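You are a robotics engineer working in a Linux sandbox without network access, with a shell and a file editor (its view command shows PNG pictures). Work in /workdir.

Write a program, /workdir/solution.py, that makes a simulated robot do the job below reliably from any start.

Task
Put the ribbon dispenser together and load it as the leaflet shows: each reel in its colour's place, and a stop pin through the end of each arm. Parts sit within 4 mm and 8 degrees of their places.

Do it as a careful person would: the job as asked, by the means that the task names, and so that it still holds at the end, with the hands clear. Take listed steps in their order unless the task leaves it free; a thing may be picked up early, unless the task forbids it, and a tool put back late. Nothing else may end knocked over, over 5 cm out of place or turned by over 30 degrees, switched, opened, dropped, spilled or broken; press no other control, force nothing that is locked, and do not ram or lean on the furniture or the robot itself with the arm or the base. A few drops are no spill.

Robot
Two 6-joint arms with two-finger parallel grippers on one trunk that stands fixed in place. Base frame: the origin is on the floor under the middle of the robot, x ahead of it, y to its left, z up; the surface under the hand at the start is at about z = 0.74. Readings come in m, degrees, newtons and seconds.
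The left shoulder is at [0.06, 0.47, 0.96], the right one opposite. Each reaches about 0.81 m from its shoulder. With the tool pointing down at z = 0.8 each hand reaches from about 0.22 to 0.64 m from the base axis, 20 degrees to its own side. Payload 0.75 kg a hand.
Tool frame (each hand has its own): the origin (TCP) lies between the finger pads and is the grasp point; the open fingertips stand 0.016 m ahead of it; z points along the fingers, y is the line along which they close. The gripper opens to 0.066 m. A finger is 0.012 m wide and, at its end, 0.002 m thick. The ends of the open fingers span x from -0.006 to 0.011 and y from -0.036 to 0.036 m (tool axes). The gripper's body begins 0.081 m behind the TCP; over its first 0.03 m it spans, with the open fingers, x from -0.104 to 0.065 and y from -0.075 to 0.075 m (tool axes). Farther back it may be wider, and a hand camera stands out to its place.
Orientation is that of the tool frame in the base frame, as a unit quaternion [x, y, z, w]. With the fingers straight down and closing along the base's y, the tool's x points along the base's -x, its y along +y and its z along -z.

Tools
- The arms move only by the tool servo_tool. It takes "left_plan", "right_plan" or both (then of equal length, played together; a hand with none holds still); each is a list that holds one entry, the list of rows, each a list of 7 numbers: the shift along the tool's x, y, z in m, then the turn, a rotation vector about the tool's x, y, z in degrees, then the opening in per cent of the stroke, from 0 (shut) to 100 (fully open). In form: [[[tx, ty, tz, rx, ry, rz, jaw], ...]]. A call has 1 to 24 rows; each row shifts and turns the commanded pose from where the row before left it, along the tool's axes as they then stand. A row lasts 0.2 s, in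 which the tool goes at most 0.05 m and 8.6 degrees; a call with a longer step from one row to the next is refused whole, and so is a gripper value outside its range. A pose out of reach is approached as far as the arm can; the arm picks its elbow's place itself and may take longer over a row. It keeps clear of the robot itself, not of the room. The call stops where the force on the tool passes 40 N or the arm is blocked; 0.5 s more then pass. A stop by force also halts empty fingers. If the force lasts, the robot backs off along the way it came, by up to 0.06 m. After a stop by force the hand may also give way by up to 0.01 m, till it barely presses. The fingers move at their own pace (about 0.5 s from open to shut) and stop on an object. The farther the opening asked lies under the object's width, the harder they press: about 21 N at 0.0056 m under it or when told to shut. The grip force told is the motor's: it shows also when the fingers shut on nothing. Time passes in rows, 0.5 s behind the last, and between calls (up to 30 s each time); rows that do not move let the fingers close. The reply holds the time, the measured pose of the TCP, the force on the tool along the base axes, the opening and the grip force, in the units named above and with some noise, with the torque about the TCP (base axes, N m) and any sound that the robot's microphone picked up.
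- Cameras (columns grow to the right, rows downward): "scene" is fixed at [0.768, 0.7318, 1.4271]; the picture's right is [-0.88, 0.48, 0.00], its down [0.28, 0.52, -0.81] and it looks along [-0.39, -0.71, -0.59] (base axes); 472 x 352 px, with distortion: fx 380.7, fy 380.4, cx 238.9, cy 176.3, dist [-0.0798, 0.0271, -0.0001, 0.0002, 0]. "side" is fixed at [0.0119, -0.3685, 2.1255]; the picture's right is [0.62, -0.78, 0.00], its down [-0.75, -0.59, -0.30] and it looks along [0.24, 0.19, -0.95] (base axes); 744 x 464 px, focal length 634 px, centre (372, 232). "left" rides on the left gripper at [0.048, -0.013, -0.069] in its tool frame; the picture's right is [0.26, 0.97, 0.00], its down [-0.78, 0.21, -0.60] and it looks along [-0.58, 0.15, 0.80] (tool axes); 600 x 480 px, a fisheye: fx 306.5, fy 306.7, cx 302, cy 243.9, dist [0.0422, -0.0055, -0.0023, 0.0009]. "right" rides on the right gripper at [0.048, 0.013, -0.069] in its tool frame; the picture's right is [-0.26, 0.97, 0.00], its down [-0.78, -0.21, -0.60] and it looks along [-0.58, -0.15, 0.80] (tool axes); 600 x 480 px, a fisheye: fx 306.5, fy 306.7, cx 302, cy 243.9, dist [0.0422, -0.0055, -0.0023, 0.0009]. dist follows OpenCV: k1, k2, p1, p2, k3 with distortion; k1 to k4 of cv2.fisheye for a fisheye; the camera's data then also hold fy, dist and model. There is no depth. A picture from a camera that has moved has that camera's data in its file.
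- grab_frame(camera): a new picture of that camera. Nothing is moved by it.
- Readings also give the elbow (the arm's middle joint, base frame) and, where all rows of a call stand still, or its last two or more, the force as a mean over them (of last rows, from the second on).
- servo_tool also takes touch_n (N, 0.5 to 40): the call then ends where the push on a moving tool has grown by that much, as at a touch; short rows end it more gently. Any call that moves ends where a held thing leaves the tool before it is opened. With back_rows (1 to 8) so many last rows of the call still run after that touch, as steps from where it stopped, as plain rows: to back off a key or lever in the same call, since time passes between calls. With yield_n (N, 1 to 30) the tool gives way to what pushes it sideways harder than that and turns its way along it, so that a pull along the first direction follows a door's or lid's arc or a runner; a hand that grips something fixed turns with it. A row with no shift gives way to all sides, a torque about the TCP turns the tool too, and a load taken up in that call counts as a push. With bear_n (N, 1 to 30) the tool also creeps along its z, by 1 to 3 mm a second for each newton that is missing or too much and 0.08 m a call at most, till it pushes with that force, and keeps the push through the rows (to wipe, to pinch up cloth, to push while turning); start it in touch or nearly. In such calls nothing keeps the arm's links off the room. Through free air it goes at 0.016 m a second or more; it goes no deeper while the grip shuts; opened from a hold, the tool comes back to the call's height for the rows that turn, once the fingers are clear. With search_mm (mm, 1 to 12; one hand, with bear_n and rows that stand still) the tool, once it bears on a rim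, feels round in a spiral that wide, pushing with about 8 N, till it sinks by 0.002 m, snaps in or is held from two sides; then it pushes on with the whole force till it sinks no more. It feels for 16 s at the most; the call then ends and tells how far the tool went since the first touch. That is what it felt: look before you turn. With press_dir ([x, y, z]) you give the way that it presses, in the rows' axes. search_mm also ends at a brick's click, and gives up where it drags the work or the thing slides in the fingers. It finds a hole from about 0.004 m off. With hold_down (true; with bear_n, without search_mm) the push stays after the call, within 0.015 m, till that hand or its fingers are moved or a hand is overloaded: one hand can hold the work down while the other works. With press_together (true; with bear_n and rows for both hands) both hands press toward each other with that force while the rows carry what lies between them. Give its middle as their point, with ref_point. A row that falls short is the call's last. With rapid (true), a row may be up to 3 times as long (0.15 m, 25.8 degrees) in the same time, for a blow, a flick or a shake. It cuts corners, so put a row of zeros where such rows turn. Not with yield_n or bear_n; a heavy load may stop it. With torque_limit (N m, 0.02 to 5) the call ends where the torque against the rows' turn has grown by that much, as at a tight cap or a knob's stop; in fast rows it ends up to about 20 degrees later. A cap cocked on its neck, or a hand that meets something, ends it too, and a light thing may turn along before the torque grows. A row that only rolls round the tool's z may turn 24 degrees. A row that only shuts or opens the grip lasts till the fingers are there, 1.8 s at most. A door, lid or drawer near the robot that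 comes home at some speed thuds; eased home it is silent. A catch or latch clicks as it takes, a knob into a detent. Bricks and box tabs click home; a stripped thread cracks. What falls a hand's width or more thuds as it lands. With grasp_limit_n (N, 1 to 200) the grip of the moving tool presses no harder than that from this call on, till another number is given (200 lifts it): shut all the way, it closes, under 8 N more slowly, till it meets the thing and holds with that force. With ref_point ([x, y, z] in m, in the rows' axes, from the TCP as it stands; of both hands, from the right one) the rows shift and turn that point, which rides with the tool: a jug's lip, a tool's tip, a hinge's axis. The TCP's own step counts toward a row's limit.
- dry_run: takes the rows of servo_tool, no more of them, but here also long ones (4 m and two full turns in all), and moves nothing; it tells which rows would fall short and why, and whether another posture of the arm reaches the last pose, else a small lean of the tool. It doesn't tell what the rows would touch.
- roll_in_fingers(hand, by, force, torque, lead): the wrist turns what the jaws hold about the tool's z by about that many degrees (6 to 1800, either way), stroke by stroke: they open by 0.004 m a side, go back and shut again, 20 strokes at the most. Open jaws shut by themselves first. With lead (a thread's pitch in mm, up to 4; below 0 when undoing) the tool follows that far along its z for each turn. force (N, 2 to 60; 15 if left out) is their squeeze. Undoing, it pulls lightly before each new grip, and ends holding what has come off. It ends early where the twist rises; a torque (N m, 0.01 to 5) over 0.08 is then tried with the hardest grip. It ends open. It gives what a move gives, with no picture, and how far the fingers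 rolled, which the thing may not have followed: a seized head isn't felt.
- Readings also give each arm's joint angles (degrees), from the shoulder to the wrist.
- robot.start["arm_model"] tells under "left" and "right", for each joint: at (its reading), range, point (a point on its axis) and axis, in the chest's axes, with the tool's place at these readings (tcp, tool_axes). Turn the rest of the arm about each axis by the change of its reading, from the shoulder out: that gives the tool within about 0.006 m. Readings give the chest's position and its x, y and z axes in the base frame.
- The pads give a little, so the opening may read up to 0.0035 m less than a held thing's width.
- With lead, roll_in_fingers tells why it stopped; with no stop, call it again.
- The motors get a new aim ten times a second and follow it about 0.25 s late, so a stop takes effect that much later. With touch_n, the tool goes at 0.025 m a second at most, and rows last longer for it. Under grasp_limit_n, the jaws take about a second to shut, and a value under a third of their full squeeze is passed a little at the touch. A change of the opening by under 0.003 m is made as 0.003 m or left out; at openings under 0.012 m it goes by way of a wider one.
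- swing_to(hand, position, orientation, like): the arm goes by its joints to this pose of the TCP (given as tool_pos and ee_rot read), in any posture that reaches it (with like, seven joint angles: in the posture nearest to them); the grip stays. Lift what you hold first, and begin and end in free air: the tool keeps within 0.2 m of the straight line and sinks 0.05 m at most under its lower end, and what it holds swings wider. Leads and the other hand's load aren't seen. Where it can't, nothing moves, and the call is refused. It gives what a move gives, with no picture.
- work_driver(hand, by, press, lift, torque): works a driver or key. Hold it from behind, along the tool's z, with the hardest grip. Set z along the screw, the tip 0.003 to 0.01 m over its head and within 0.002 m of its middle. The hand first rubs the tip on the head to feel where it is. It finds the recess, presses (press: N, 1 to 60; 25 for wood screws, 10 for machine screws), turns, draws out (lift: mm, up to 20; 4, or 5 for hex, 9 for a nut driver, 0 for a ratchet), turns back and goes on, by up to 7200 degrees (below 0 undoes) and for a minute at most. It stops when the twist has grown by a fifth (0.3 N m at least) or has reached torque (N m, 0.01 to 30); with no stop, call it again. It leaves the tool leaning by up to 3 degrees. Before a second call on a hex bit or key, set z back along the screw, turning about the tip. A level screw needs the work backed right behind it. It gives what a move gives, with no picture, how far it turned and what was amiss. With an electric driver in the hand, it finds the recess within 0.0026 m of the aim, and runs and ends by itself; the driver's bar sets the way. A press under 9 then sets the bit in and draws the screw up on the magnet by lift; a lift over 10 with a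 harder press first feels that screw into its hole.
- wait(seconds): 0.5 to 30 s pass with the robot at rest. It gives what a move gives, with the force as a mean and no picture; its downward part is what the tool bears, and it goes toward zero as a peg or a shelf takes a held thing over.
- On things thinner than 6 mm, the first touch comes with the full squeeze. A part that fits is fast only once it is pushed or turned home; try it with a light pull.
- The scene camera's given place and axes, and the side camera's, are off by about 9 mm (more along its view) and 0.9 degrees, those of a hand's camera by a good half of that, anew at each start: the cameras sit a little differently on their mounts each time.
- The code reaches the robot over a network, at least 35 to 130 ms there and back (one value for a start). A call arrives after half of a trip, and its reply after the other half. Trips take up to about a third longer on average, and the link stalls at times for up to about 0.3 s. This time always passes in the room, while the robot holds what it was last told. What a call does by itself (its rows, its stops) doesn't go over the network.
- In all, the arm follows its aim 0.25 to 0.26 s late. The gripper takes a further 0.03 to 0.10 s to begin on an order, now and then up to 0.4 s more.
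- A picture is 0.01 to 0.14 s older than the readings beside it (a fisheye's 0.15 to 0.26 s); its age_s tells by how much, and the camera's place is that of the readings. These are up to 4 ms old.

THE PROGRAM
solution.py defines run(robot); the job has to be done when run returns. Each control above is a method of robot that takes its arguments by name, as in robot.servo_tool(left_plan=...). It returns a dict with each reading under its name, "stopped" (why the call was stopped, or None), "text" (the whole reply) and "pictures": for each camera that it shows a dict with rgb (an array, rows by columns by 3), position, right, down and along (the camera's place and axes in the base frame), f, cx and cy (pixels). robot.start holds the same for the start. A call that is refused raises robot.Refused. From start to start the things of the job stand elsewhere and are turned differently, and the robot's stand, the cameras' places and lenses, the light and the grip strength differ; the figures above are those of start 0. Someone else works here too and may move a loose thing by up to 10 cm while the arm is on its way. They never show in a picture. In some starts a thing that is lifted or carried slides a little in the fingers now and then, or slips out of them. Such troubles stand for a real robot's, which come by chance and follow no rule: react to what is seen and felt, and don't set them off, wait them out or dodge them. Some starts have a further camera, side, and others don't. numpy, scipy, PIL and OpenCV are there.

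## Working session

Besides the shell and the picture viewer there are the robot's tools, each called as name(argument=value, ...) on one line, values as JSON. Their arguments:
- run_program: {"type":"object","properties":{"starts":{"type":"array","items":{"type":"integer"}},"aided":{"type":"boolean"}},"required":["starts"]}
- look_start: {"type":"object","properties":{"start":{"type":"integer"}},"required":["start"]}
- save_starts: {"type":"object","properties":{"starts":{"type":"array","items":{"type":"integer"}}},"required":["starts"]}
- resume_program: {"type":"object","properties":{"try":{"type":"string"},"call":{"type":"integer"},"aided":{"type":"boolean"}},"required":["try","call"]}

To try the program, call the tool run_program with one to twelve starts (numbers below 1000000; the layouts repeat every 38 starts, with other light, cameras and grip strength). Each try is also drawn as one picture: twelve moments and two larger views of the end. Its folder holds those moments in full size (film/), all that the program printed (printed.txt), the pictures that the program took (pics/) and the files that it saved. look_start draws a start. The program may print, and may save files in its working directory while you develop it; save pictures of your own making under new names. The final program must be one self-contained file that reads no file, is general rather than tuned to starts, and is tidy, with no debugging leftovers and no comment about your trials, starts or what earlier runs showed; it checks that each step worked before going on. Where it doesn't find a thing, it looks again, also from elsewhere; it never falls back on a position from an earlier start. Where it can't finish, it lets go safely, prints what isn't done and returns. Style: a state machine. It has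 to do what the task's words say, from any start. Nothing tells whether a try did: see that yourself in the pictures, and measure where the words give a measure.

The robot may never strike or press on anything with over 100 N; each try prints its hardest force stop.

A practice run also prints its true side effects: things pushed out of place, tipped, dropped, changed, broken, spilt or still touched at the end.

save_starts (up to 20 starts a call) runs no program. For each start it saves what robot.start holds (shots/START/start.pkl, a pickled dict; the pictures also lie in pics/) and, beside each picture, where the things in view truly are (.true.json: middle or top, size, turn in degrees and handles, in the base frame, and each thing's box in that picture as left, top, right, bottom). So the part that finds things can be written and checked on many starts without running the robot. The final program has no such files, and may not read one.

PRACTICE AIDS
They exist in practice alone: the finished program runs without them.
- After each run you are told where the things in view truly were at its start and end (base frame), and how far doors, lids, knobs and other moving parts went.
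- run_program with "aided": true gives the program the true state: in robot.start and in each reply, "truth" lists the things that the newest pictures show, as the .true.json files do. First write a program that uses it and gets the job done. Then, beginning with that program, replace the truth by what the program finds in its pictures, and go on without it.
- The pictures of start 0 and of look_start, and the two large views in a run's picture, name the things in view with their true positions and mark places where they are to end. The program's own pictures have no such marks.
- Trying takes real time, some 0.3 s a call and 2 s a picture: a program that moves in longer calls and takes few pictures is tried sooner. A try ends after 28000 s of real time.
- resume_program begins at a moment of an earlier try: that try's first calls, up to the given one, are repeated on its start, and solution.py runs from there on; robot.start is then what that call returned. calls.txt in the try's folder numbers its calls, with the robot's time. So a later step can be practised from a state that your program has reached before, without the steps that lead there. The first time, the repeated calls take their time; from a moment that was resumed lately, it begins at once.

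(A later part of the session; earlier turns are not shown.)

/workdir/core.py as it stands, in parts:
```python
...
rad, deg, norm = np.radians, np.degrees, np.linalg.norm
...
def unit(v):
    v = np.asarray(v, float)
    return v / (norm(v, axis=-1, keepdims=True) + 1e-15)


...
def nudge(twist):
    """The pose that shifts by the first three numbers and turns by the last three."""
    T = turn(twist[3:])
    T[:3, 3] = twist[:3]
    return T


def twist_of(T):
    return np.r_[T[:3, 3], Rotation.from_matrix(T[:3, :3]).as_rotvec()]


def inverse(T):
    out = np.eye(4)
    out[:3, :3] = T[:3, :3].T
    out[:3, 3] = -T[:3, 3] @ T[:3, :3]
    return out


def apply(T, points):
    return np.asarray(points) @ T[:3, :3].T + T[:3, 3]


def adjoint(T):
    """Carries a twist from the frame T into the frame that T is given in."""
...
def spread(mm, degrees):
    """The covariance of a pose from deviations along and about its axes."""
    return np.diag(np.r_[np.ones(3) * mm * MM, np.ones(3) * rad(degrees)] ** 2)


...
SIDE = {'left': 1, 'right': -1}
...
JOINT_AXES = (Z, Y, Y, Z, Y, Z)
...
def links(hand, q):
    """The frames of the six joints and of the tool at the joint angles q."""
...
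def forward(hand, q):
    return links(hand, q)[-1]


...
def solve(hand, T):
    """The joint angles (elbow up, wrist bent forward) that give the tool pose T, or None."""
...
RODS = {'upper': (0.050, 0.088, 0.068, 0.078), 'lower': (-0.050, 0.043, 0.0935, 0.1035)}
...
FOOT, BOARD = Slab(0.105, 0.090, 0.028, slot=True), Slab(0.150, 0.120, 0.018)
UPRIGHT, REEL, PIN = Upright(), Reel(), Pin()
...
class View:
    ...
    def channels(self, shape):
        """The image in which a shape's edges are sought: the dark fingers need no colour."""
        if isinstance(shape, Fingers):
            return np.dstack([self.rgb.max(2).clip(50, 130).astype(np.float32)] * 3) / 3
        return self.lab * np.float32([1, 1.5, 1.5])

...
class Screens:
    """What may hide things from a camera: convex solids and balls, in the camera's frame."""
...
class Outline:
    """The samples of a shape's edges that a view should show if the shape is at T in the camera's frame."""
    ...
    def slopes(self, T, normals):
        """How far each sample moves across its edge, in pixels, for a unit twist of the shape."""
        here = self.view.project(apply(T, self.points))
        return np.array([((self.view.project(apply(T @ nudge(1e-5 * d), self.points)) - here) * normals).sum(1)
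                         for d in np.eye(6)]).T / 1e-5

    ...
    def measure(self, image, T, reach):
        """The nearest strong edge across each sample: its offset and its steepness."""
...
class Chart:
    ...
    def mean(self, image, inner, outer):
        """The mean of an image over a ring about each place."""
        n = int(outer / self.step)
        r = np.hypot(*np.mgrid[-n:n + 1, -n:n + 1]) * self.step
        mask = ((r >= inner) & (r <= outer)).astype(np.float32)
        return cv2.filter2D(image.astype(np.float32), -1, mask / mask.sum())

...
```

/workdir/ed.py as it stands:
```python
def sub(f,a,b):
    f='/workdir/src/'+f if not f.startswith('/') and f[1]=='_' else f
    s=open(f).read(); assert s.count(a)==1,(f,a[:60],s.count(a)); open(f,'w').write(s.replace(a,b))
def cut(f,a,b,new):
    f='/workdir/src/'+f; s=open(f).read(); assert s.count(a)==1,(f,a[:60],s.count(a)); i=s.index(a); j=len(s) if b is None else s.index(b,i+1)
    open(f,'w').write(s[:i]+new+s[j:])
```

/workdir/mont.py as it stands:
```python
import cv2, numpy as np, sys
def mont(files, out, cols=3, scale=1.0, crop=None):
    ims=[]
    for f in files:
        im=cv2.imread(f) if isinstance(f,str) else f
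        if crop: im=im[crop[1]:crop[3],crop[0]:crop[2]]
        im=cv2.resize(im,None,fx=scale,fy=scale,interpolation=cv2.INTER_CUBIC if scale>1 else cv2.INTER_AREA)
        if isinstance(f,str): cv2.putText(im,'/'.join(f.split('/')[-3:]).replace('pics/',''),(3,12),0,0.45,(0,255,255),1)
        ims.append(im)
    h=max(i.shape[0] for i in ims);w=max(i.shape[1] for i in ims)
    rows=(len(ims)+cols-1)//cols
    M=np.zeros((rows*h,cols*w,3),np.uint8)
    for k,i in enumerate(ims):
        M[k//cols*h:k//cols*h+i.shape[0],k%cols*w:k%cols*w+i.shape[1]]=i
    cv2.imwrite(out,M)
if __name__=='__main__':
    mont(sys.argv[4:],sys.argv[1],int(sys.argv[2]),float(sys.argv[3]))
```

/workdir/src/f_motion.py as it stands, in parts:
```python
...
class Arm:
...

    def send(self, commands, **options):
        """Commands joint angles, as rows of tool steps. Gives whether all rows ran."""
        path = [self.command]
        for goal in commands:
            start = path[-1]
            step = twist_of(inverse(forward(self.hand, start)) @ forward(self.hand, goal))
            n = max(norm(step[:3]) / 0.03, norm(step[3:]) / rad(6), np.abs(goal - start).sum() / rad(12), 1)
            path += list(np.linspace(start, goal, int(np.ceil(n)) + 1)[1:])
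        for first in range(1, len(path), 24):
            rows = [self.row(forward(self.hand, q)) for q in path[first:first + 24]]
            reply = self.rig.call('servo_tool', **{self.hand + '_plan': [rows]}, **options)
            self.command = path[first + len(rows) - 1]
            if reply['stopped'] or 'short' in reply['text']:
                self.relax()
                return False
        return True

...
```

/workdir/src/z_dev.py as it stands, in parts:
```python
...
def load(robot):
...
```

```bash
cd /workdir && cat src/e_finding.py src/z_dev.py exp.py build.py ed.py lg.sh; ls runs | tail -5
```

```text
# ---------------------------------------------------------------- finding things

# Each ribbon's red, green and blue as shares of those of the white hub beside it.
RIBBONS = {'red': (0.98, 0.16, 0.20), 'orange': (1.02, 0.51, 0.06), 'yellow': (1.05, 0.94, 0.24),
           'green': (0.16, 0.52, 0.21), 'blue': (0.20, 0.42, 0.81), 'purple': (0.53, 0.27, 0.77),
           'pink': (1.07, 0.72, 0.84), 'cream': (1.03, 1.00, 0.85), 'teal': (0.12, 0.63, 0.62),
           'brown': (0.46, 0.28, 0.14)}
PINS = ['first pin', 'second pin', 'third pin', 'fourth pin']


class Chart:
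    """A view redrawn as the map of a level plane: rows run along x, columns along y."""
    ORIGIN, SIZE = np.array([0.14, -0.66]), np.array([0.72, 1.32])

    def __init__(self, world, view, level, step):
        self.step, camera = step, world.pose(world.camera[view.hand])
        x, y = np.meshgrid(*(start + np.arange(0, size, step) for start, size in zip(self.ORIGIN, self.SIZE)),
                           indexing='ij')
        self.sights = apply(inverse(camera), np.dstack([x, y, np.full_like(x, level)])).astype(np.float32)
        pixels = view.project(self.sights)
        self.rgb = view.sample(view.rgb, pixels).astype(np.float32) + 1
        coarse = self.sights[::3, ::3]
        hidden = world.screens(view.hand, parts=False).hide(coarse.reshape(-1, 3)).reshape(coarse.shape[:2])
        self.seen = view.inside(pixels) & ~hidden.repeat(3, 0).repeat(3, 1)[:x.shape[0], :x.shape[1]]
        self.seen &= np.hypot(x - camera[0, 3], y - camera[1, 3]) < 1.4 * (camera[2, 3] - level)

    def mean(self, image, inner, outer):
        """The mean of an image over a ring about each place."""
        n = int(outer / self.step)
        r = np.hypot(*np.mgrid[-n:n + 1, -n:n + 1]) * self.step
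        mask = ((r >= inner) & (r <= outer)).astype(np.float32)
        return cv2.filter2D(image.astype(np.float32), -1, mask / mask.sum())

    def peaks(self, score, least, apart):
        """The cells where a score is over least and the highest within a distance, best first."""
        top = (score > least) & (score == ndimage.maximum_filter(score, int(2 * apart / self.step) + 1))
        return [tuple(cell) for cell in np.argwhere(top)[np.argsort(-score[top])]]


def spot_reels(world, view):
    """Lines of sight to white hubs with a dark bore."""
    chart = Chart(world, view, BOARD_TOP + REEL_WIDTH, 0.002)
    white = chart.rgb.min(2)
    hub, square, bright, seen = (chart.mean(image, 0.008, 0.0135)
                                 for image in (white, white ** 2, chart.rgb.max(2), chart.seen))
    score = 1 - (chart.mean(white, 0, 0.003) + 2 * np.sqrt(np.abs(square - hub ** 2)) + bright - hub) / hub
    return [chart.sights[cell] for cell in chart.peaks(score * (seen > 0.99), 0.05, 0.02)[:14]]


def spot_pins(world, view):
    """Lines of sight to small red spots."""
    chart = Chart(world, view, BOARD_TOP + PIN_HEAD / 2, 0.002)
    red = (chart.rgb[..., 0] > 2 * chart.rgb[..., 1:].max(2)) & (chart.rgb[..., 0] > 40)
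    score = chart.mean(red, 0, 0.008) - 3 * chart.mean(red, 0.018, 0.03)
    return [chart.sights[cell] for cell in chart.peaks(score * chart.seen, 0.25, 0.02)[:10]]


def spot_slabs(world, view, shape, white):
    """Lines of sight to the middle of the brown foot or of blue-grey boards, each with its yaw."""
    chart = Chart(world, view, FOOT_TOP if shape is FOOT else BOARD_TOP, 0.005)
    red, green, blue = np.log(chart.rgb / white).transpose(2, 0, 1)
    if shape is FOOT:
        like = (red - green > 0.24) & (red - green < 0.6) & (red - blue > 0.5)
    else:
        like = (blue - red > 0.03) & (blue - red < 0.5) & (blue > -1.2)
    votes = np.where(chart.seen, np.where(like, 1, -0.6), 0).astype(np.float32)
    grid = np.dstack([*np.mgrid[-45:46, -45:46] * chart.step, np.zeros((91, 91))])
    yaws, scores = rad(np.arange(-90, 90, 3)), []
    for yaw in yaws:
        beyond = (np.abs(apply(turn(-Z * yaw), grid)[..., :2]) - shape.half).max(2)
        stencil = np.where(beyond < 0, 1, np.where(beyond < 0.03, -0.7, 0)) / (beyond < 0).sum()
        scores.append(cv2.filter2D(votes, -1, stencil.astype(np.float32), borderType=cv2.BORDER_CONSTANT))
    scores = np.array(scores)
    return [(chart.sights[i, j], yaws[scores[:, i, j].argmax()]) for i, j in chart.peaks(scores.max(0), 0.4, 0.15)]


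def spot_upright(world, views, white):
    """Likely places (x, y, yaw) of the standing upright, from its edges in several views at once."""
    lines = [straight([-0.9 * end, y + s * ROD_RADIUS, z], [0.9 * end, y + s * ROD_RADIUS, z], 6, Z, Z)
             for y, z, _, end in RODS.values() for s in (1, -1)]
    for x in (-PLATE_HALF, PLATE_HALF):
        lines += [straight([x, -0.058, 0.0645], [x, 0.032, 0.1075], 5, Z, Z),
                  straight([x, 0.072, 0.02], [x, 0.072, 0.09], 3, Z, Z),
                  straight([x, -0.072, 0.01], [x, -0.072, 0.04], 2, Z, Z)]
    samples, sheets = np.vstack(lines).astype(np.float32), []
    for view in views:
        red, green, blue = np.log((cv2.blur(view.rgb, (3, 3)) + 1.0) / white).transpose(2, 0, 1)
        wood = ((red - blue > 0.2) & (red - green < 0.3) & (red > -1.3)).astype(np.uint8)
        shown = cv2.erode((red > -1.3).astype(np.uint8), np.ones((9, 9))) * view.inside(np.indices(view.size).T)
        back = inverse(world.tool_at(view.hand, view.joints) @ world.camera[view.hand].pose).astype(np.float32)
        sheets.append((view, back, shown, shown * cv2.dilate(wood, np.ones((5, 5)))))

    def merit(places, blur):
        turns = Rotation.from_rotvec(places[:, 2:] * Z).as_matrix().astype(np.float32).transpose(0, 2, 1)
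        points = samples[:, :3] @ turns + np.c_[places[:, :2], np.full(len(places), 0.762)][:, None].astype(np.float32)
        tangents, total, count = samples[:, 3:6] @ turns, 0.0, 30.0
        for view, back, shown, gate in sheets:
            direction, v, u = view.cells(apply(back, points), tangents @ back[:3, :3].T)
            total += (view.ridge_maps(UPRIGHT, blur)[direction, v, u] * gate[v, u]).sum(1)
            count += shown[v, u].sum(1)
        return total / count

    places = np.mgrid[0.25:0.78:0.012, -0.05:0.56:0.012, 0:2 * np.pi:rad(10)].reshape(3, -1).T
    for blur, step, kept in ((5, 4, 1500), (3, 2, 300), (2, 1, 60), (1, 0, 60)):
        merits = np.concatenate([merit(batch, blur) for batch in np.array_split(places, len(places) // 4000 + 1)])
        best = places[np.argsort(-merits)[:kept]]
        places = np.repeat(best, 25, 0) + step * world.random.standard_normal((25 * kept, 3)) * [MM, MM, rad(0.8)]
    distinct = []
    for place in best:
        if all(norm((place - other) * [1, 1, 0.1]) > 0.02 for other in distinct):
            distinct.append(place)
    return distinct[:4]


def reel_shades(view, T, screens):
    """The colours of the ribbon and the hub of a reel at T, or None if too little of its face shows."""
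    face, shades = -np.sign(T[:3, 2] @ T[:3, 3]) * REEL_WIDTH / 2 * Z, []
    for radius in (0.022, 0.011):
        points = apply(T, face + radius * spokes(Z, 24))
        pixels = view.project(points)
        pixels = pixels[view.inside(pixels) & ~screens.hide(points)]
        if len(pixels) < 14:
            return None
        shades.append(np.median(view.sample(view.rgb, pixels[None])[0], axis=0) + 1)
    return shades


def ribbon_name(ribbon, hub):
    misses = {name: norm(ribbon / hub - shares) for name, shares in RIBBONS.items()}
    name = min(misses, key=misses.get)
    return name if misses[name] < 0.2 else None


class Scene:
    """The parts of the job: finds them in views and follows them from view to view."""

    def __init__(self, world):
        self.world, self.named, self.white, self.outcome = world, {}, {}, {}

    def known(self, name):
        return name in self.named and not self.named[name].lost

    def ground(self, point):
        """The height of what lies at a place: the foot, a board or the table."""
        for part in self.world.parts:
            if isinstance(part.shape, Slab) and not part.lost:
                T = self.world.pose(part)
                if (np.abs(apply(inverse(T), point)[:2]) < part.shape.half).all():
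                    return T[2, 3]
        return TABLE

    def meet(self, view, sight, level):
        """Where a line of sight meets a level."""
        camera = self.world.pose(self.world.camera[view.hand])
        way = camera[:3, :3] @ sight
        return camera[:3, 3] + way * (level - camera[2, 3]) / way[2]

    def candidate(self, view, shape, pose, mm, degrees):
        """A new part at about this pose, and its fit to a view."""
        part = self.world.add(None, None, pose, standing_doubt(shape, 30, 15), shape)
        return part, self.world.fit(view, part, doubt=spread(np.array([mm, mm, 1]), np.array([0.3, 0.3, degrees])))

    def enrol(self, view, name, part, fit):
        """Takes a candidate for the known part of its name or, if that can't be there, in its place."""
        world, old = self.world, self.named.get(name)
        if old is not None:
            part.lost = True
            if old.parent is not None or not old.lost and world.accept(world.fit(view, old, guess=fit.pose)):
                self.outcome[old] = old.parent is None
                return world.discard(part)
            part.lost = False
        if not world.accept(fit):
            return world.discard(part)
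        if old is not None:
            world.discard(old)
        part.name, self.named[name], self.outcome[part] = name, part, True

    def explained(self, point, shape, distance):
        """Whether a part of this shape that was just seen lies near a point."""
        return any(part.shape is shape and self.outcome.get(part) and norm(self.world.pose(part)[:2, 3] - point[:2]) < distance
                   for part in self.world.parts)

    def find_reels(self, view):
        for sight in spot_reels(self.world, view):
            point = self.meet(view, sight, BOARD_TOP + REEL_WIDTH)
            if self.explained(point, REEL, 0.03):
                continue
            boards_known = all(self.known(hand + ' board') for hand in SIDE)
            ground = self.ground(point) if boards_known else BOARD_TOP
            point = self.meet(view, sight, ground + REEL_WIDTH) - REEL_WIDTH / 2 * Z
            reel, fit = self.candidate(view, REEL, shift(point), 2, 0)
            shades = fit.support > 0.75 and reel_shades(view, fit.pose, self.world.screens(view.hand, parts=False))
            name = shades and ribbon_name(*shades)
            if name:
                self.white[view.hand] = shades[1]
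                self.enrol(view, name, reel, fit)
            else:
                self.world.discard(reel)

    def find_slabs(self, view):
        for shape, level, names in ((FOOT, FOOT_TOP, ['foot']), (BOARD, BOARD_TOP, ['left board', 'right board'])):
            if view.hand not in self.white or all(self.outcome.get(self.named.get(name)) for name in names):
                continue
            for sight, yaw in spot_slabs(self.world, view, shape, self.white[view.hand]):
                point = self.meet(view, sight, level)
                if not self.explained(point, shape, 0.1):
                    slab, fit = self.candidate(view, shape, standing(*point, yaw), 6, 2)
                    if fit.support > 0.7 and fit.evidence > 8:
                        self.enrol(view, names[0] if point[1] > 0 else names[-1], slab, fit)
                    else:
                        self.world.discard(slab)

    def find_pins(self, view):
        for sight in spot_pins(self.world, view) if sum(map(self.known, PINS)) < len(PINS) else ():
            point = self.meet(view, sight, BOARD_TOP + PIN_HEAD / 2) - PIN_HEAD / 2 * Z
            near = [part for part in self.world.parts if part.shape in (PIN, REEL) and not part.lost
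                    and norm(self.world.pose(part)[:3, 3] - point) < part.shape.radius + 0.005]
            names = [name for name in PINS if not self.known(name)]
            if near or not names or self.ground(point) == TABLE:
                continue
            pin, fit = self.candidate(view, PIN, shift(point), 2, 0)
            if fit.support > 0.6:
                self.enrol(view, names[0], pin, fit)
            else:
                self.world.discard(pin)

    def find_upright(self, views):
        """Looks for the upright in several views of one camera; it stands on the table or in a board's slot."""
        world = self.world
        if 'upright' in self.named:
            world.discard(self.named.pop('upright'))
        for x, y, yaw in spot_upright(world, views, self.white[views[0].hand]):
            level = TABLE + TENON_DEPTH + (0.004 if self.ground([x, y, 0]) > TABLE else 0)
            part = world.add('upright', None, standing(x, y, level, yaw), standing_doubt(UPRIGHT, 3, 2), UPRIGHT)
            votes = []
            for view in views:
                world.begin(view)
                votes.append(world.observe(view, part))
            if votes.count(True) > max(1, votes.count(False)):
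                self.named['upright'] = part
                return
            world.discard(part)

    def follow(self, view, but=()):
        """Fits the parts near the camera whose places are sure enough not to be mixed up, the large ones first."""
        world, camera = self.world, self.world.camera[view.hand]
        distances = {part: norm(world.pose(part, camera)[:3, 3]) for part in world.parts}
        for part in sorted(distances, key=lambda part: (not isinstance(part.shape, Slab), distances[part])):
            if (not part.lost and part not in but and self.outcome.get(part) is None
                    and distances[part] < (0.3 if part.shape is PIN else 0.5)
                    and np.trace(world.doubt(part, camera)[:3, :3]) < 0.011 ** 2):
                self.outcome[part] = world.observe(view, part, 0.72)

    def refit(self, view, part):
        """Fits a part that may have slid on the table or in the fingers. Gives whether it was seen."""
        world, root, best = self.world, part, None
        while root.parent in world.parts:
            root = root.parent
        for mm, degrees in ((0.1, 0.1), (2, 1.5), (6, 5)):
            slip = sliding(mm, degrees * (not root.shape.round)) if root.parent is None else spread(mm / 2, degrees)
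            world.loosen(root, slip)
            fit = world.fit(view, part)
            world.loosen(root, -slip)
            merit = fit.support * (fit.surprise < 20) * (fit.evidence >= 6) - 0.015 * mm
            if best is None or merit > best[0]:
                best = merit, fit, slip
            if merit > 0.9:
                break
        world.loosen(root, best[2])
        self.outcome[part] = world.accept(best[1])
        return bool(self.outcome[part])

    def scan(self, view):
        """Follows what is known in a view, and looks for what is new or has been moved."""
        self.outcome = {}
        self.follow(view)
        self.find_reels(view)
        self.find_slabs(view)
        self.follow(view)
        self.find_pins(view)
import pickle,os,time,sys,glob,traceback
np.set_printoptions(suppress=True,linewidth=200,precision=2)
def sd(C): s=np.sqrt(np.abs(np.diag(C))); return np.r_[s[:3]*1000,deg(s[3:])].round(2)
def tw(t): return np.r_[t[:3]*1000,deg(t[3:])].round(2)
def tp(T): return tw(twist_of(T))
LOG=open('log.txt','w')
def log(*a): print(*a,file=LOG,flush=True)
class Counted:
    def __init__(s,r): s.r=r; s.n=0; s.start=r.start; s.Refused=r.Refused
    def __getattr__(s,k):
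        f=getattr(s.r,k)
        def g(**a):
            out=f(**a); s.n+=1
            if k not in('wait','grab_frame'):
                h='left' if 'left_plan' in a or a.get('hand')=='left' else 'right'
                opt={x:y for x,y in a.items() if not x.endswith('plan') and k!='swing_to' and x!='press_dir'}
                log(f"   [{s.n}] {out['time']} {k[:5]} {h[0]} n={len(a.get(h+'_plan',[[]])[0])} {opt or ''} p={out[h+'_tool_pos']} F={out[h+'_contact_force']} w={out[h+'_gripper_width']}",
                    {x:y for x,y in out.items() if y is not None and x not in s.start and x not in('pictures','text') and 'mean force' not in x and 'allow' not in x} or '',out['stopped'] or '')
                s.text=out['text']
            return out
        return g
DUMP=False; FITS=[]; VIEW=[None,0]
_fit=World.fit
def _fit2(self,view,part,*a,**k):
    f=_fit(self,view,part,*a,**k); f.view=view; f.name=part.name; f.screens=self.screens(view.hand,part) if DUMP else None; FITS.append(f); return f
World.fit=_fit2
def flush():
    v=VIEW[0]
    if v is not None:
        im=cv2.resize(v.rgb[...,::-1],None,fx=2,fy=2,interpolation=cv2.INTER_CUBIC); txt=[]
        for f in FITS:
            if f.view is not v or not hasattr(f,'outline'): continue
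            txt.append(f'{f.name}:{f.support:.2f}/{f.evidence:.0f}/{f.surprise:.0f}')
            for p,m,c in zip(f.outline.pixels(f.pose)[0],f.met,f.outline.clear):
                cv2.circle(im,tuple(((p+0.5)*2-0.5).round().astype(int)),1,(0,255,0) if m and c else (0,0,255) if c else (255,128,0),-1)
        cv2.imwrite(f'o{VIEW[1]:04d}.jpg',im[::-1,::-1],[cv2.IMWRITE_JPEG_QUALITY,85]); log(f'  view {VIEW[1]} {v.hand[0]}',*[t for t in txt if not t.startswith('None')])
        if DUMP: pickle.dump((v.rgb,v.centre,v.focal,v.lens,v.hand,v.width,[(f.name,f.pose,f.support,f.screens.solids,f.screens.balls) for f in FITS if f.view is v and hasattr(f,'outline') and f.name]),open(f'f{VIEW[1]:04d}.pkl','wb'))
    FITS.clear(); VIEW[0]=None
_view=Rig.view
def _view2(self,hand,*a,**k):
    flush(); v=_view(self,hand,*a,**k); VIEW[:]=[v,self.robot.n]; return v
Rig.view=_view2
_call=Rig.call
def _call2(self,*a,**k): flush(); return _call(self,*a,**k)
Rig.call=_call2
class Pk(pickle.Pickler):
    def persistent_id(s,o):
        if isinstance(o,Counted): return 'robot'
        if isinstance(o,Shape):
            for k,v in globals().items():
                if v is o: return k
        if isinstance(o,type) and globals().get(o.__name__) is o: return o.__name__
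def save(job):
    job.rig.call('wait',seconds=0.5); r=job.rig.reply
    job.rig.reply={k:v for k,v in r.items() if k!='pictures'}
    n=job.rig.robot.n
    with open(f"ck_{r['time']}_{r['left_tool_pos'][0]}_{r['right_tool_pos'][0]}_{n}.pkl",'wb') as f: Pk(f).dump(job)
    log(f"STATE {job.state} {getattr(job,'step','')} at call {n}, t={r['time']}, cpu={time.process_time():.0f}")
def load(robot):
    robot=Counted(robot); r=robot.start
    if r['time']<0.3: return Job(robot)
    key=np.array([r['time'],r['left_tool_pos'][0],r['right_tool_pos'][0]]); log('resume at',key.tolist())
    f=min(sorted(glob.glob("/workdir/runs/*/ck_*.pkl")),key=lambda f:np.abs(np.array(f.split('ck_')[1].split('_')[:3],float)-key)@[1,3000,3000]); log(f)
    u=pickle.Unpickler(open(f,'rb')); u.persistent_load=lambda k: robot if k=='robot' else globals()[k]
    robot.n=int(f[:-4].split('_')[-1]); job=u.load()
    for a in job.arms.values():
        if not hasattr(a,'aim'): a.aim=forward(a.hand,a.command); a.command_known=False; a.lag*=0
    return job
def report(job):
    W=job.world
    log('PARTS',*[f"{p.name} {tp(W.pose(p))[:3].round(0)};" for p in W.parts]); log('offsets',[deg(W.chain[h].offsets) for h in SIDE])
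def drive(job,until=()):
    try:
        while job.state and job.state not in until:
            save(job); job.state=getattr(job,job.state)()
        save(job)
    except Exception:
        flush(); log(traceback.format_exc()); print(traceback.format_exc()[-700:])
    flush(); report(job)
_trim=Arm.trim
def _trim2(self,T,point,*a,**k):
    m=self.miss(T,point); r=_trim(self,T,point,*a,**k); log('    trim',tw(m),'->',tw(self.miss(T,point))); return r
Arm.trim=_trim2
DUMP=True
def run(robot):
    job=load(robot); W=job.world; rng=np.random.default_rng(2); D=[]
    for hand in SIDE:
        job.park(OTHER[hand]); arm=job.arms[hand]; arm.opening=STROKE; n=0; s=SIDE[hand]
        while n<30:
            mount=W.camera[hand].pose; sight=inverse(frame(mount[:3,3],[-0.1,0.1*s,1],Y))
            target=apply(job.where('upright'),[0,0,0.02]); lean=rad(rng.uniform(0,85))
            T=backed(leaning(target,lean,-s*rad(rng.uniform(10,170)),rng.choice([0,0,0,np.pi/2,-np.pi/2,np.pi])+rng.uniform(-0.4,0.4)),rng.uniform(0.17,0.27))@sight
            q=W.joints_for(hand,T,rad(5))
            if q is None or Room(W,hand,STROKE).gap(q)<0.02: continue
            try: arm.travel(T)
            except Trouble as e: log(e); continue
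            n+=1; v=job.rig.view(hand); old=W.covariance.copy(); W.loosen(W.tool[hand],spread(1.0,0.5)); fits={k:W.fit(v,job.part(k)) for k in ('foot','upright')}; W.covariance=old
            D.append((hand,v.joints.copy(),{k:(f.pose,np.linalg.inv(f.covariance)-np.linalg.inv(f.prior),f.support,f.evidence) for k,f in fits.items() if hasattr(f,'pose')}))
            job.scene.outcome={}; W.loosen(W.tool[hand],spread(0.5,0.25)); job.scene.follow(v)
    pickle.dump((D,job.where('foot'),job.where('upright'),{h:(W.chain[h].parent.pose,W.chain[h].offsets,W.camera[h].pose) for h in SIDE}),open('D.pkl','wb')); flush()
import sys,glob
src=''.join(open(f).read() for f in sorted(glob.glob('/workdir/src/[a-y]_*.py')))
open('/workdir/core.py','w').write(src)
if len(sys.argv)>1:
    if sys.argv[1]=='final': open('/workdir/solution.py','w').write(src)
    else: open('/workdir/solution.py','w').write(src+'\n\n'+open('/workdir/src/z_dev.py').read()+'\n\n'+open(sys.argv[1]).read())
def sub(f,a,b):
    f='/workdir/src/'+f if not f.startswith('/') and f[1]=='_' else f
    s=open(f).read(); assert s.count(a)==1,(f,a[:60],s.count(a)); open(f,'w').write(s.replace(a,b))
def cut(f,a,b,new):
    f='/workdir/src/'+f; s=open(f).read(); assert s.count(a)==1,(f,a[:60],s.count(a)); i=s.index(a); j=len(s) if b is None else s.index(b,i+1)
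    open(f,'w').write(s[:i]+new+s[j:])
d=$(ls -d /workdir/runs/$1* | tail -1)
grep -v '^   \[' $d/log.txt | grep -v '^PARTS\|^resume\|^/workdir\|^offsets' | cut -c1-${2:-170}
026_start4
027_start18
028_start18
029_start18
030_start18
```

```bash
cd /workdir && tail -12 runs/030_start18/log.txt | cut -c1-260; ls runs/030_start18 | head -20; cat runs/030_start18/printed.txt | tail -20
```

```text
   [284] 499.6 servo l n=8  p=[0.324, 0.1894, 0.8648] F=[3.5, -0.6, -3.1] w=0.066  
  view 286 l foot:0.91/11/1 upright:0.85/34/3 foot:0.88/11/2 pink:0.91/21/1 upright:0.73/36/4
   [287] 504.8 servo l n=14  p=[0.3626, 0.1, 0.8831] F=[-4.2, 3.3, 0.0] w=0.066  
  view 289 l foot:1.00/3/1 upright:0.81/32/1 foot:1.00/3/2 pink:0.91/22/1 cream:0.94/6/1 upright:0.81/32/1
   [290] 512.0 servo l n=24  p=[0.3723, 0.0363, 0.9634] F=[-5.4, 6.3, -0.8] w=0.066  
   [291] 515.0 servo l n=12  p=[0.3645, -0.0055, 0.9669] F=[-5.1, 8.9, -2.4] w=0.066  
  view 293 l foot:1.00/11/0 upright:0.81/19/1 foot:1.00/11/1 right board:0.96/9/0 left board:0.94/6/1 cream:0.93/12/2 teal:0.86/12/8 pink:0.84/13/0 brown:1.00/12/4 upright:0.85/20/3 purple:0.97/31/0 orange:0.96/23/0 green:0.98/5/1
   [294] 520.0 servo l n=13  p=[0.3467, -0.0056, 0.9712] F=[5.8, -10.1, 0.8] w=0.066  
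  view 296 l foot:1.00/10/0 upright:0.85/26/1 foot:1.00/10/0 right board:0.94/13/1 pink:0.77/15/0 cream:0.86/12/1 teal:0.93/11/6 brown:0.77/11/2 upright:0.83/26/2 purple:1.00/31/1 orange:0.89/25/0 green:0.99/24/0
   [297] 527.1 servo l n=24  p=[0.3681, 0.1006, 0.9399] F=[5.9, -4.2, -0.2] w=0.066  
   [298] 529.5 servo l n=9  p=[0.3695, 0.1328, 0.9339] F=[5.9, -3.4, -1.1] w=0.066  
  view 300 l foot:0.92/5/1 upright:0.78/35/1 foot:0.92/5/0 left board:1.00/2/0 right board:0.73/3/0 pink:0.77/23/1 cream:1.00/6/0 teal:0.88/5/1 brown:0.79/5/0 upright:0.78/35/0 purple:0.94/24/2
calls.txt
f0246.pkl
f0249.pkl
f0252.pkl
f0255.pkl
f0259.pkl
f0263.pkl
f0267.pkl
f0271.pkl
f0275.pkl
f0278.pkl
f0282.pkl
f0286.pkl
f0289.pkl
f0293.pkl
f0296.pkl
f0300.pkl
film
film.png
log.txt
    if self.follow(way[:-1] + ease + [goal]):
       ~~~~~~~~~~~^^^^^^^^^^^^^^^^^^^^^^^^^^
  File "solution.py", line 1243, in follow
    done = self.send(commands, **options)
  File "solution.py", line 1225, in send
    reply = self.rig.call('servo_tool', **{self.hand + '_plan': [rows]}, **options)
  File "solution.py", line 1914, in _call2
    def _call2(self,*a,**k): flush(); return _call(self,*a,**k)
                                             ~~~~~^^^^^^^^^^^^^
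  File "solution.py", line 1340, in call
    self.take(getattr(self.robot, tool)(**arguments))
              ~~~~~~~~~~~~~~~~~~~~~~~~~^^^^^^^^^^^^^
  File "solution.py", line 1883, in g
    out=f(**a); s.n+=1
    return self._answer()
           ~~~~~~~~~~~~^^
Refused: row 1 steps farther than a row can; nothing moved
```

```bash
cd /workdir && cat > /tmp/e.py <<'EOF'
from ed import *
cut('f_motion.py',"        path = [self.command]\n        for goal in commands:","        for first in range(1, len(path), 24):",
'''        path = [self.command]
        for goal in commands:
            path += self.steps(path[-1], goal)
''')
sub('f_motion.py',"    def send(self, commands, **options):",
'''    def steps(self, start, goal):
        """Joint angles from start (left out) to goal, each within a row's reach of the one before."""
        for n in itertools.count(int(np.abs(goal - start).sum() / rad(12)) + 1):
            path = np.linspace(start, goal, n + 1)
            poses = [forward(self.hand, q) for q in path]
            moves = np.array([twist_of(inverse(A) @ B) for A, B in zip(poses, poses[1:])])
            if norm(moves[:, :3], axis=1).max() < 0.035 and norm(moves[:, 3:], axis=1).max() < rad(7):
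                return list(path[1:])

    def send(self, commands, **options):''')
EOF
PYTHONPATH=. python3 /tmp/e.py && python3 build.py exp.py && grep STATE runs/029_start18/log.txt; head -3 runs/030_start18/log.txt | cut -c1-200
```

```text
STATE fit_pin 4 at call 254, t=415.5, cpu=1
STATE next_step 5 at call 284, t=461.3, cpu=10
STATE take_pin 5 at call 285, t=462.4, cpu=10
STATE fit_pin 5 at call 298, t=486.4, cpu=11
STATE next_step 6 at call 315, t=508.8, cpu=16
STATE take_reel 6 at call 316, t=509.9, cpu=16
STATE thread_reel 6 at call 328, t=530.3, cpu=17
resume at [389.2, 0.3829, 0.4048]
/workdir/runs/019_start18/ck_389.2_0.3831_0.4048_238.pkl
   [239] 390.0 swing r n=0  p=[0.4049, -0.0859, 0.8769] F=[2.5, 1.8, -2.0] w=0.0654  
```

resume_program(try="019_start18", call=238)

```text
start 18: the program ran to its end; ended at 952 s after 232 calls; force stops 0; side effects: none; picture: runs/031_start18/film.png
truly, at the start (base frame, m): dispenser foot middle [0.444, 0.004, 0.754], turned 179.0 degrees; dispenser upright middle [0.499, 0.347, 0.81], turned -86.0 degrees; ribbon reel middle [0.383, 0.425, 0.77], turned -86.0 degrees; ribbon reel middle [0.299, -0.362, 0.77], turned -92.0 degrees; ribbon reel middle [0.292, 0.33, 0.77], turned 30.0 degrees; ribbon reel middle [0.383, -0.365, 0.77], turned -92.0 degrees; ribbon reel middle [0.312, 0.247, 0.77], turned -86.0 degrees; ribbon reel middle [0.306, -0.19, 0.77], turned -92.0 degrees; ribbon reel middle [0.299, 0.418, 0.77], turned -86.0 degrees; ribbon reel middle [0.396, 0.253, 0.77], turned -86.0 degrees; ribbon reel middle [0.46, -0.298, 0.77], turned 72.0 degrees; ribbon reel middle [0.39, -0.194, 0.77], turned -92.0 degrees; stop pin middle [0.528, -0.21, 0.761], turned -92.0 degrees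; stop pin middle [0.526, -0.26, 0.761], turned -92.0 degrees; stop pin middle [0.525, -0.31, 0.761], turned -92.0 degrees; stop pin middle [0.523, -0.36, 0.761], turned -92.0 degrees
truly, at the end (base frame, m): dispenser foot middle [0.351, 0.005, 0.754], turned 95.0 degrees; dispenser upright middle [0.351, 0.005, 0.814], turned -85.0 degrees; ribbon reel middle [0.383, 0.425, 0.77], turned -86.0 degrees; ribbon reel middle [0.299, -0.362, 0.77], turned -92.0 degrees; ribbon reel middle [0.292, 0.33, 0.77], turned 30.0 degrees; ribbon reel middle [0.383, -0.365, 0.77], turned -92.0 degrees; ribbon reel middle [0.312, 0.247, 0.77], turned -86.0 degrees; ribbon reel middle [0.306, -0.19, 0.77], turned -92.0 degrees; ribbon reel middle [0.399, 0.031, 0.855], turned -175.0 degrees; ribbon reel middle [0.397, 0.057, 0.855], turned -175.0 degrees; ribbon reel middle [0.403, -0.012, 0.855], turned 5.0 degrees; ribbon reel middle [0.405, -0.037, 0.855], turned 5.0 degrees; stop pin middle [0.528, -0.21, 0.761], turned -92.0 degrees; stop pin middle [0.526, -0.26, 0.761], turned -92.0 degrees; stop pin middle [0.525, -0.31, 0.761], turned -92.0 degrees; stop pin middle [0.523, -0.36, 0.761], turned -92.0 degrees
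```

```bash
cd /workdir && cat > t24.py <<'EOF'
from core import *
import pickle
from scipy.optimize import least_squares
np.set_printoptions(suppress=True,linewidth=200,precision=2)
D,foot,up,cal=pickle.load(open('runs/031_start18/D.pkl','rb'))
def tw(t): return np.r_[t[:3]*1000,deg(t[3:])].round(2)
def grav(hand,q):
    *J,T=links(hand,q)
    # point masses: upper arm, forearm, gripper
    pts=[(1,0.45,(J[1][:3,3]+J[2][:3,3])/2),(3,0.7,J[2][:3,3]+0.15*J[2][:3,2]),(5,0.9,apply(T,[0,0,-0.12]))]
    tau=np.zeros(6)
    for i,(F,ax) in enumerate(zip(J,JOINT_AXES)):
        a=F[:3,:3]@ax
        for last,m,p in pts:
            if i<=last: tau[i]+=a@np.cross(p-F[:3,3],-9.81*m*Z)
    return tau
for hand in SIDE:
    d=[x for x in D if x[0]==hand]
    def model(p,q,mode):
        off=cal[hand][1]+p[:6]; 
        if mode>=1: off=off+p[24:30]*grav(hand,q)
        if mode>=2: off=off+p[30:36]*np.sin(q)+p[36:42]*np.cos(q)
        return cal[hand][0]@forward(hand,q+off)@cal[hand][2]@nudge(p[6:12])
    def res(p,mode,show=False):
        out=[]; P={'foot':foot@nudge(p[12:18]),'upright':up@nudge(p[18:24])}; rows=[]
        for _,q,fits in d:
            C=model(p,q,mode)
            for k,(T,info,sup,ev) in fits.items():
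                if sup<0.7 or ev<8: continue
                e=twist_of(inverse(inverse(C)@P[k])@T)
                A=adjoint(inverse(T))
                cov=np.linalg.inv(info+np.linalg.inv(spread(50,30)))+spread(0.15,0.15)
                out.append(np.linalg.solve(np.linalg.cholesky(cov),e))
                if k=='upright': rows.append(tw(e))
        out=np.concatenate(out)
        if show: print(mode,'rms',np.sqrt((out**2).mean()).round(2),'upright err',np.sqrt((np.array(rows)**2).mean(0)),'max',np.abs(rows).max(0),len(rows))
        return np.r_[out,p[:6]/0.03,p[6:12]/0.005,p[12:24]/0.01,p[24:30]/0.03,p[30:]/0.02]
    for mode in (0,1,2):
        r=least_squares(res,np.zeros(42),args=(mode,),loss='soft_l1',f_scale=2,x_scale=0.01)
        res(r.x,mode,True); print('  off',deg(r.x[:6]+cal[hand][1]),'cam',tw(r.x[6:12]),'comp deg/Nm',deg(r.x[24:30]),deg(r.x[30:]) if mode==2 else '')
EOF
time python3 t24.py
```

```text
0 rms 1.03 upright err [0.43 0.4  0.72 0.21 0.2  0.12] max [1.05 0.95 2.28 0.49 0.59 0.36] 30
  off [ 0.8   0.45  0.54 -2.37  1.12 -0.35] cam [-0.39  0.35  0.58 -0.02  0.04  0.03] comp deg/Nm [0. 0. 0. 0. 0. 0.] 
1 rms 1.02 upright err [0.42 0.4  0.73 0.21 0.2  0.13] max [1.05 0.97 2.28 0.5  0.61 0.38] 30
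  off [ 0.8   0.35  0.6  -2.38  1.14 -0.35] cam [-0.41  0.37  0.5  -0.02  0.04  0.04] comp deg/Nm [ 0.    0.   -0.02 -0.02 -0.06  0.  ] 
2 rms 0.99 upright err [0.42 0.39 0.73 0.2  0.2  0.13] max [1.05 0.93 2.36 0.51 0.57 0.4 ] 30
  off [ 0.79  0.52  0.42 -2.37  0.95 -0.34] cam [-0.42  0.09  0.81 -0.01  0.04  0.03] comp deg/Nm [ 0.    0.    0.03 -0.13 -0.06  0.  ] [-0.05 -0.02 -0.13 -0.07  0.16  0.07  0.   -0.04 -0.07 -0.02  0.12  0.01]
0 rms 1.01 upright err [0.29 0.32 0.73 0.14 0.14 0.09] max [0.84 0.75 2.2  0.35 0.37 0.23] 30
  off [-0.    0.03 -0.01  0.51  1.4  -0.66] cam [ 0.13  0.21  0.85 -0.02  0.03  0.02] comp deg/Nm [0. 0. 0. 0. 0. 0.] 
1 rms 1.0 upright err [0.3  0.34 0.72 0.14 0.14 0.09] max [0.85 0.75 2.21 0.36 0.37 0.23] 30
  off [-0.   -0.04  0.05  0.52  1.4  -0.66] cam [ 0.13  0.21  0.84 -0.02  0.03  0.02] comp deg/Nm [-0.    0.01 -0.01  0.04  0.04  0.  ] 
2 rms 0.98 upright err [0.28 0.35 0.71 0.16 0.13 0.09] max [0.82 0.77 2.14 0.39 0.37 0.2 ] 30
  off [ 0.    0.02  0.15  0.5   1.27 -0.66] cam [ 0.17  0.43  0.63 -0.01  0.03  0.02] comp deg/Nm [-0.   -0.03  0.02  0.27 -0.08 -0.  ] [-0.04  0.16 -0.13  0.14  0.05  0.05  0.03  0.07  0.07  0.03  0.1   0.04]
real	0m41.902s
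user	0m45.973s
sys	0m0.080s
```

```bash
cd /workdir && cat > t25.py <<'EOF'
from core import *
import pickle,glob,sys
np.set_printoptions(suppress=True,linewidth=200,precision=2)
def tw(t): return np.r_[t[:3]*1000,deg(t[3:])].round(2)
class V(View):
    def __init__(s,rgb,centre,focal,lens,hand,width):
        s.rgb=rgb; s.lab=cv2.cvtColor(rgb.astype(np.float32)/255,cv2.COLOR_RGB2Lab); s.centre,s.focal,s.lens,s.hand,s.width=centre,focal,lens,hand,width
        s.size=np.array(rgb.shape[1::-1]); s.ridges={}
def loadf(f):
    *a,fits=pickle.load(open(f,'rb')); return V(*a),fits
if __name__=='__main__':
    name=sys.argv[1]; shape={'upright':UPRIGHT,'foot':FOOT}[name]
    acc={}
    for f in sorted(glob.glob('runs/031_start18/f0*.pkl')):
        v,fits=loadf(f)
        F=[x for x in fits if x[0]==name]
        if not F: continue
        _,T,sup,solids,balls=F[0]
        if sup<0.6: continue
        o=Outline(v,shape,T,Screens(solids,balls))
        normals,off,steep=o.measure(v.channels(shape),T,3.0)
        S=o.slopes(T,normals)[:,:3]
        for p,t,s,d,st,c,cr in zip(o.points,o.tangents,S,off,steep,o.clear,o.crease):
            key=None
            for gi,g in enumerate(shape.lines):
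                if norm(g[:,:3]-p,axis=1).min()<1e-6: key=gi
            if key is None:
                rod='u' if p[1]>0 else 'l'; key=rod+('+' if p[0]>0 else '-')+('flank' if abs(t[0])>0.999 and abs(abs(p[0])-RODS['upper' if rod=='u' else 'lower'][2])>0.0022 else 'other')
                if key.endswith('flank'):
                    c0=np.array([p[0],*RODS['upper' if rod=='u' else 'lower'][:2]]); s=np.array([s@unit(p-c0),s[1],s[2]])
            if c: acc.setdefault(key,[]).append(np.r_[s,d,st,cr])
    for k in sorted(acc,key=str):
        a=np.array(acc[k]); g=a[:,4]>1.5
        if g.sum()<10: continue
        A,b=a[g,:3]/1000,a[g,3]; x=np.zeros(3)
        for sc in (2,1,0.6,0.5): 
            w=1/(1+((b-A@x)/sc)**2)**2; x=np.linalg.solve(A.T@(A*w[:,None])+np.eye(3)*2,A.T@(w*b))
        desc=f'{(shape.lines[k][0,:3]*1000).round(0)}->{(shape.lines[k][-1,:3]*1000).round(0)}' if isinstance(k,int) else k
        print(desc,len(a),f'strong {g.mean():.2f} crease {a[:,5].mean():.2f} met {(np.abs(b)<0.9).mean():.2f}->{(np.abs(b-A@x)<0.9).mean():.2f}','shift',x)
EOF
python3 t25.py upright; python3 t25.py foot
```

```text
[ 9. 72.  5.]->[ 9. 72. 94.] 111 strong 0.97 crease 0.25 met 0.87->0.88 shift [-0.08 -0.07 -0.  ]
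[  9. -72.   5.]->[  9. -72.  47.] 160 strong 1.00 crease 0.22 met 0.91->0.92 shift [-0.07  0.1  -0.  ]
[ -9. -58.  64.]->[ -9.  32. 108.] 801 strong 1.00 crease 0.55 met 0.91->0.91 shift [ 0.14  0.04 -0.09]
[-9. 35.  0.]->[-9. 68.  0.] 67 strong 0.99 crease 0.00 met 0.97->0.98 shift [-0.09 -0.    0.21]
[ -9. -35.   0.]->[ -9. -68.   0.] 98 strong 0.99 crease 0.00 met 0.91->0.93 shift [ 0.01 -0.    0.13]
[  9. -58.  64.]->[  9.  32. 108.] 834 strong 1.00 crease 0.48 met 0.95->0.96 shift [-0.11  0.   -0.01]
[ 9. 35.  0.]->[ 9. 68.  0.] 66 strong 0.91 crease 0.00 met 0.85->0.85 shift [-0.06  0.    0.12]
[  9. -35.   0.]->[  9. -68.   0.] 81 strong 0.90 crease 0.00 met 0.78->0.78 shift [-0.06  0.   -0.06]
[-9. 72.  5.]->[-9. 72. 94.] 72 strong 0.97 crease 0.22 met 0.96->0.96 shift [ 0.05 -0.03 -0.  ]
[ -9. -72.   5.]->[ -9. -72.  47.] 169 strong 0.98 crease 0.12 met 0.89->0.91 shift [ 0.01  0.12 -0.  ]
l+flank 905 strong 0.98 crease 0.00 met 0.83->0.84 shift [-0.01 -0.05  0.02]
l+other 234 strong 1.00 crease 0.00 met 0.85->0.87 shift [ 0.1  -0.    0.04]
l-flank 827 strong 0.96 crease 0.00 met 0.82->0.84 shift [-0.03 -0.07  0.  ]
l-other 160 strong 0.99 crease 0.00 met 0.78->0.80 shift [-0.12  0.03  0.08]
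u+flank 78 strong 0.96 crease 0.00 met 0.89->0.89 shift [-0.02  0.02  0.03]
u+other 235 strong 0.98 crease 0.00 met 0.87->0.86 shift [0.03 0.03 0.02]
u-flank 79 strong 0.97 crease 0.00 met 0.88->0.88 shift [-0.02  0.03  0.06]
u-other 280 strong 0.99 crease 0.00 met 0.82->0.82 shift [-0.03  0.03  0.01]
[105. -72.   0.]->[105.  72.   0.] 567 strong 0.99 crease 0.28 met 0.99->0.99 shift [ 0.02  0.   -0.01]
[105. -72. -28.]->[105.  72. -28.] 44 strong 1.00 crease 0.00 met 0.93->0.93 shift [-0.04  0.   -0.04]
[  9. -25.   0.]->[ 9. 25.  0.] 279 strong 0.97 crease 0.00 met 0.93->0.93 shift [ 0.04 -0.    0.03]
[-105.  -72.    0.]->[-105.   72.    0.] 541 strong 0.99 crease 0.25 met 0.96->0.96 shift [-0.01 -0.    0.03]
[-105.  -72.  -28.]->[-105.   72.  -28.] 40 strong 1.00 crease 0.00 met 1.00->1.00 shift [ 0.   -0.    0.04]
[ -9. -25.   0.]->[-9. 25.  0.] 240 strong 1.00 crease 0.00 met 0.95->0.95 shift [ 0.   -0.   -0.05]
[-87.  90.   0.]->[87. 90.  0.] 450 strong 1.00 crease 0.08 met 0.97->0.96 shift [ 0.    0.01 -0.01]
[-87. -90.   0.]->[ 87. -90.   0.] 564 strong 1.00 crease 0.09 met 0.96->0.96 shift [ 0.   -0.01 -0.03]
```

```bash
cd /workdir && ./lg.sh 029 200 | tail -22; cat sh.py; ls runs/029_start18/o03*
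```

```text
  view 314 r upright:0.78/23/0 upright:0.78/23/0 upright:0.78/23/0 second pin:1.00/19/2 foot:0.82/8/0 brown:0.97/20/1 teal:0.76/6/8 cream:0.76/6/0 pink:1.00/5/1 first pin:0.88/9/0
STATE next_step 6 at call 315, t=508.8, cpu=16
STATE take_reel 6 at call 316, t=509.9, cpu=16
  view 320 l yellow:1.00/24/1 left board:1.00/4/3 red:0.72/18/1 blue:1.00/3/2
    trim [ 1.48  0.63  1.51 -0.13 -0.17  0.09] -> [ 1.08  0.11  0.03  0.05 -0.54  0.12]
in hand [ 0.52 -0.23 -1.03 -1.91  3.61  0.  ] [0.13 0.14 0.15 0.4  0.37 0.16] 0.0522
  view 327 l yellow:0.99/24/5 left board:1.00/3/3 red:0.69/14/1
STATE thread_reel 6 at call 328, t=530.3, cpu=17
== [-38.97  -2.09  14.5    0.46   1.56   0.  ] [0.39 0.6  0.7  0.51 0.41 1.51] [343.24   4.56 -84.11]
  view 332 l yellow:0.85/24/29 yellow:0.94/24/3 upright:0.74/14/5 upright:0.78/11/3 upright:0.62/13/2 foot:0.60/16/8 pink:0.81/7/5
  view 335 l yellow:0.97/24/0 upright:0.84/5/3 foot:0.75/10/4 cream:0.80/5/4
Traceback (most recent call last):
  File "solution.py", line 1945, in drive
    save(job); job.state=getattr(job,job.state)()
                         ~~~~~~~~~~~~~~~~~~~~~~^^
  File "solution.py", line 1756, in thread_reel
    out()
    ~~~^^
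  File "solution.py", line 1748, in out
    raise Trouble(f'the {name} reel and its rod do not show')
<run_path>.Trouble: the yellow reel and its rod do not show

import sys,glob,cv2
from mont import mont
d=sorted(glob.glob('/workdir/runs/%s*'%sys.argv[1]))[-1]
a=sys.argv[2:]; crop=None; sc=0.5; cols=3
while a and '=' in a[0]:
    k,v=a.pop(0).split('=')
    if k=='crop': crop=[int(x) for x in v.split(',')]
    if k=='sc': sc=float(v)
    if k=='cols': cols=int(v)
ims=[]
for n in a:
    im=cv2.imread(f'{d}/o{int(n):04d}.jpg')
    if crop: im=im[crop[1]:crop[3],crop[0]:crop[2]].copy()
    cv2.putText(im,n,(5,30),0,1,(0,255,255),2); ims.append(im)
mont(ims,'/workdir/v/a.png',min(cols,len(ims)),sc)
runs/029_start18/o0301.jpg
runs/029_start18/o0304.jpg
runs/029_start18/o0307.jpg
runs/029_start18/o0310.jpg
runs/029_start18/o0314.jpg
runs/029_start18/o0320.jpg
runs/029_start18/o0327.jpg
runs/029_start18/o0332.jpg
runs/029_start18/o0335.jpg
```

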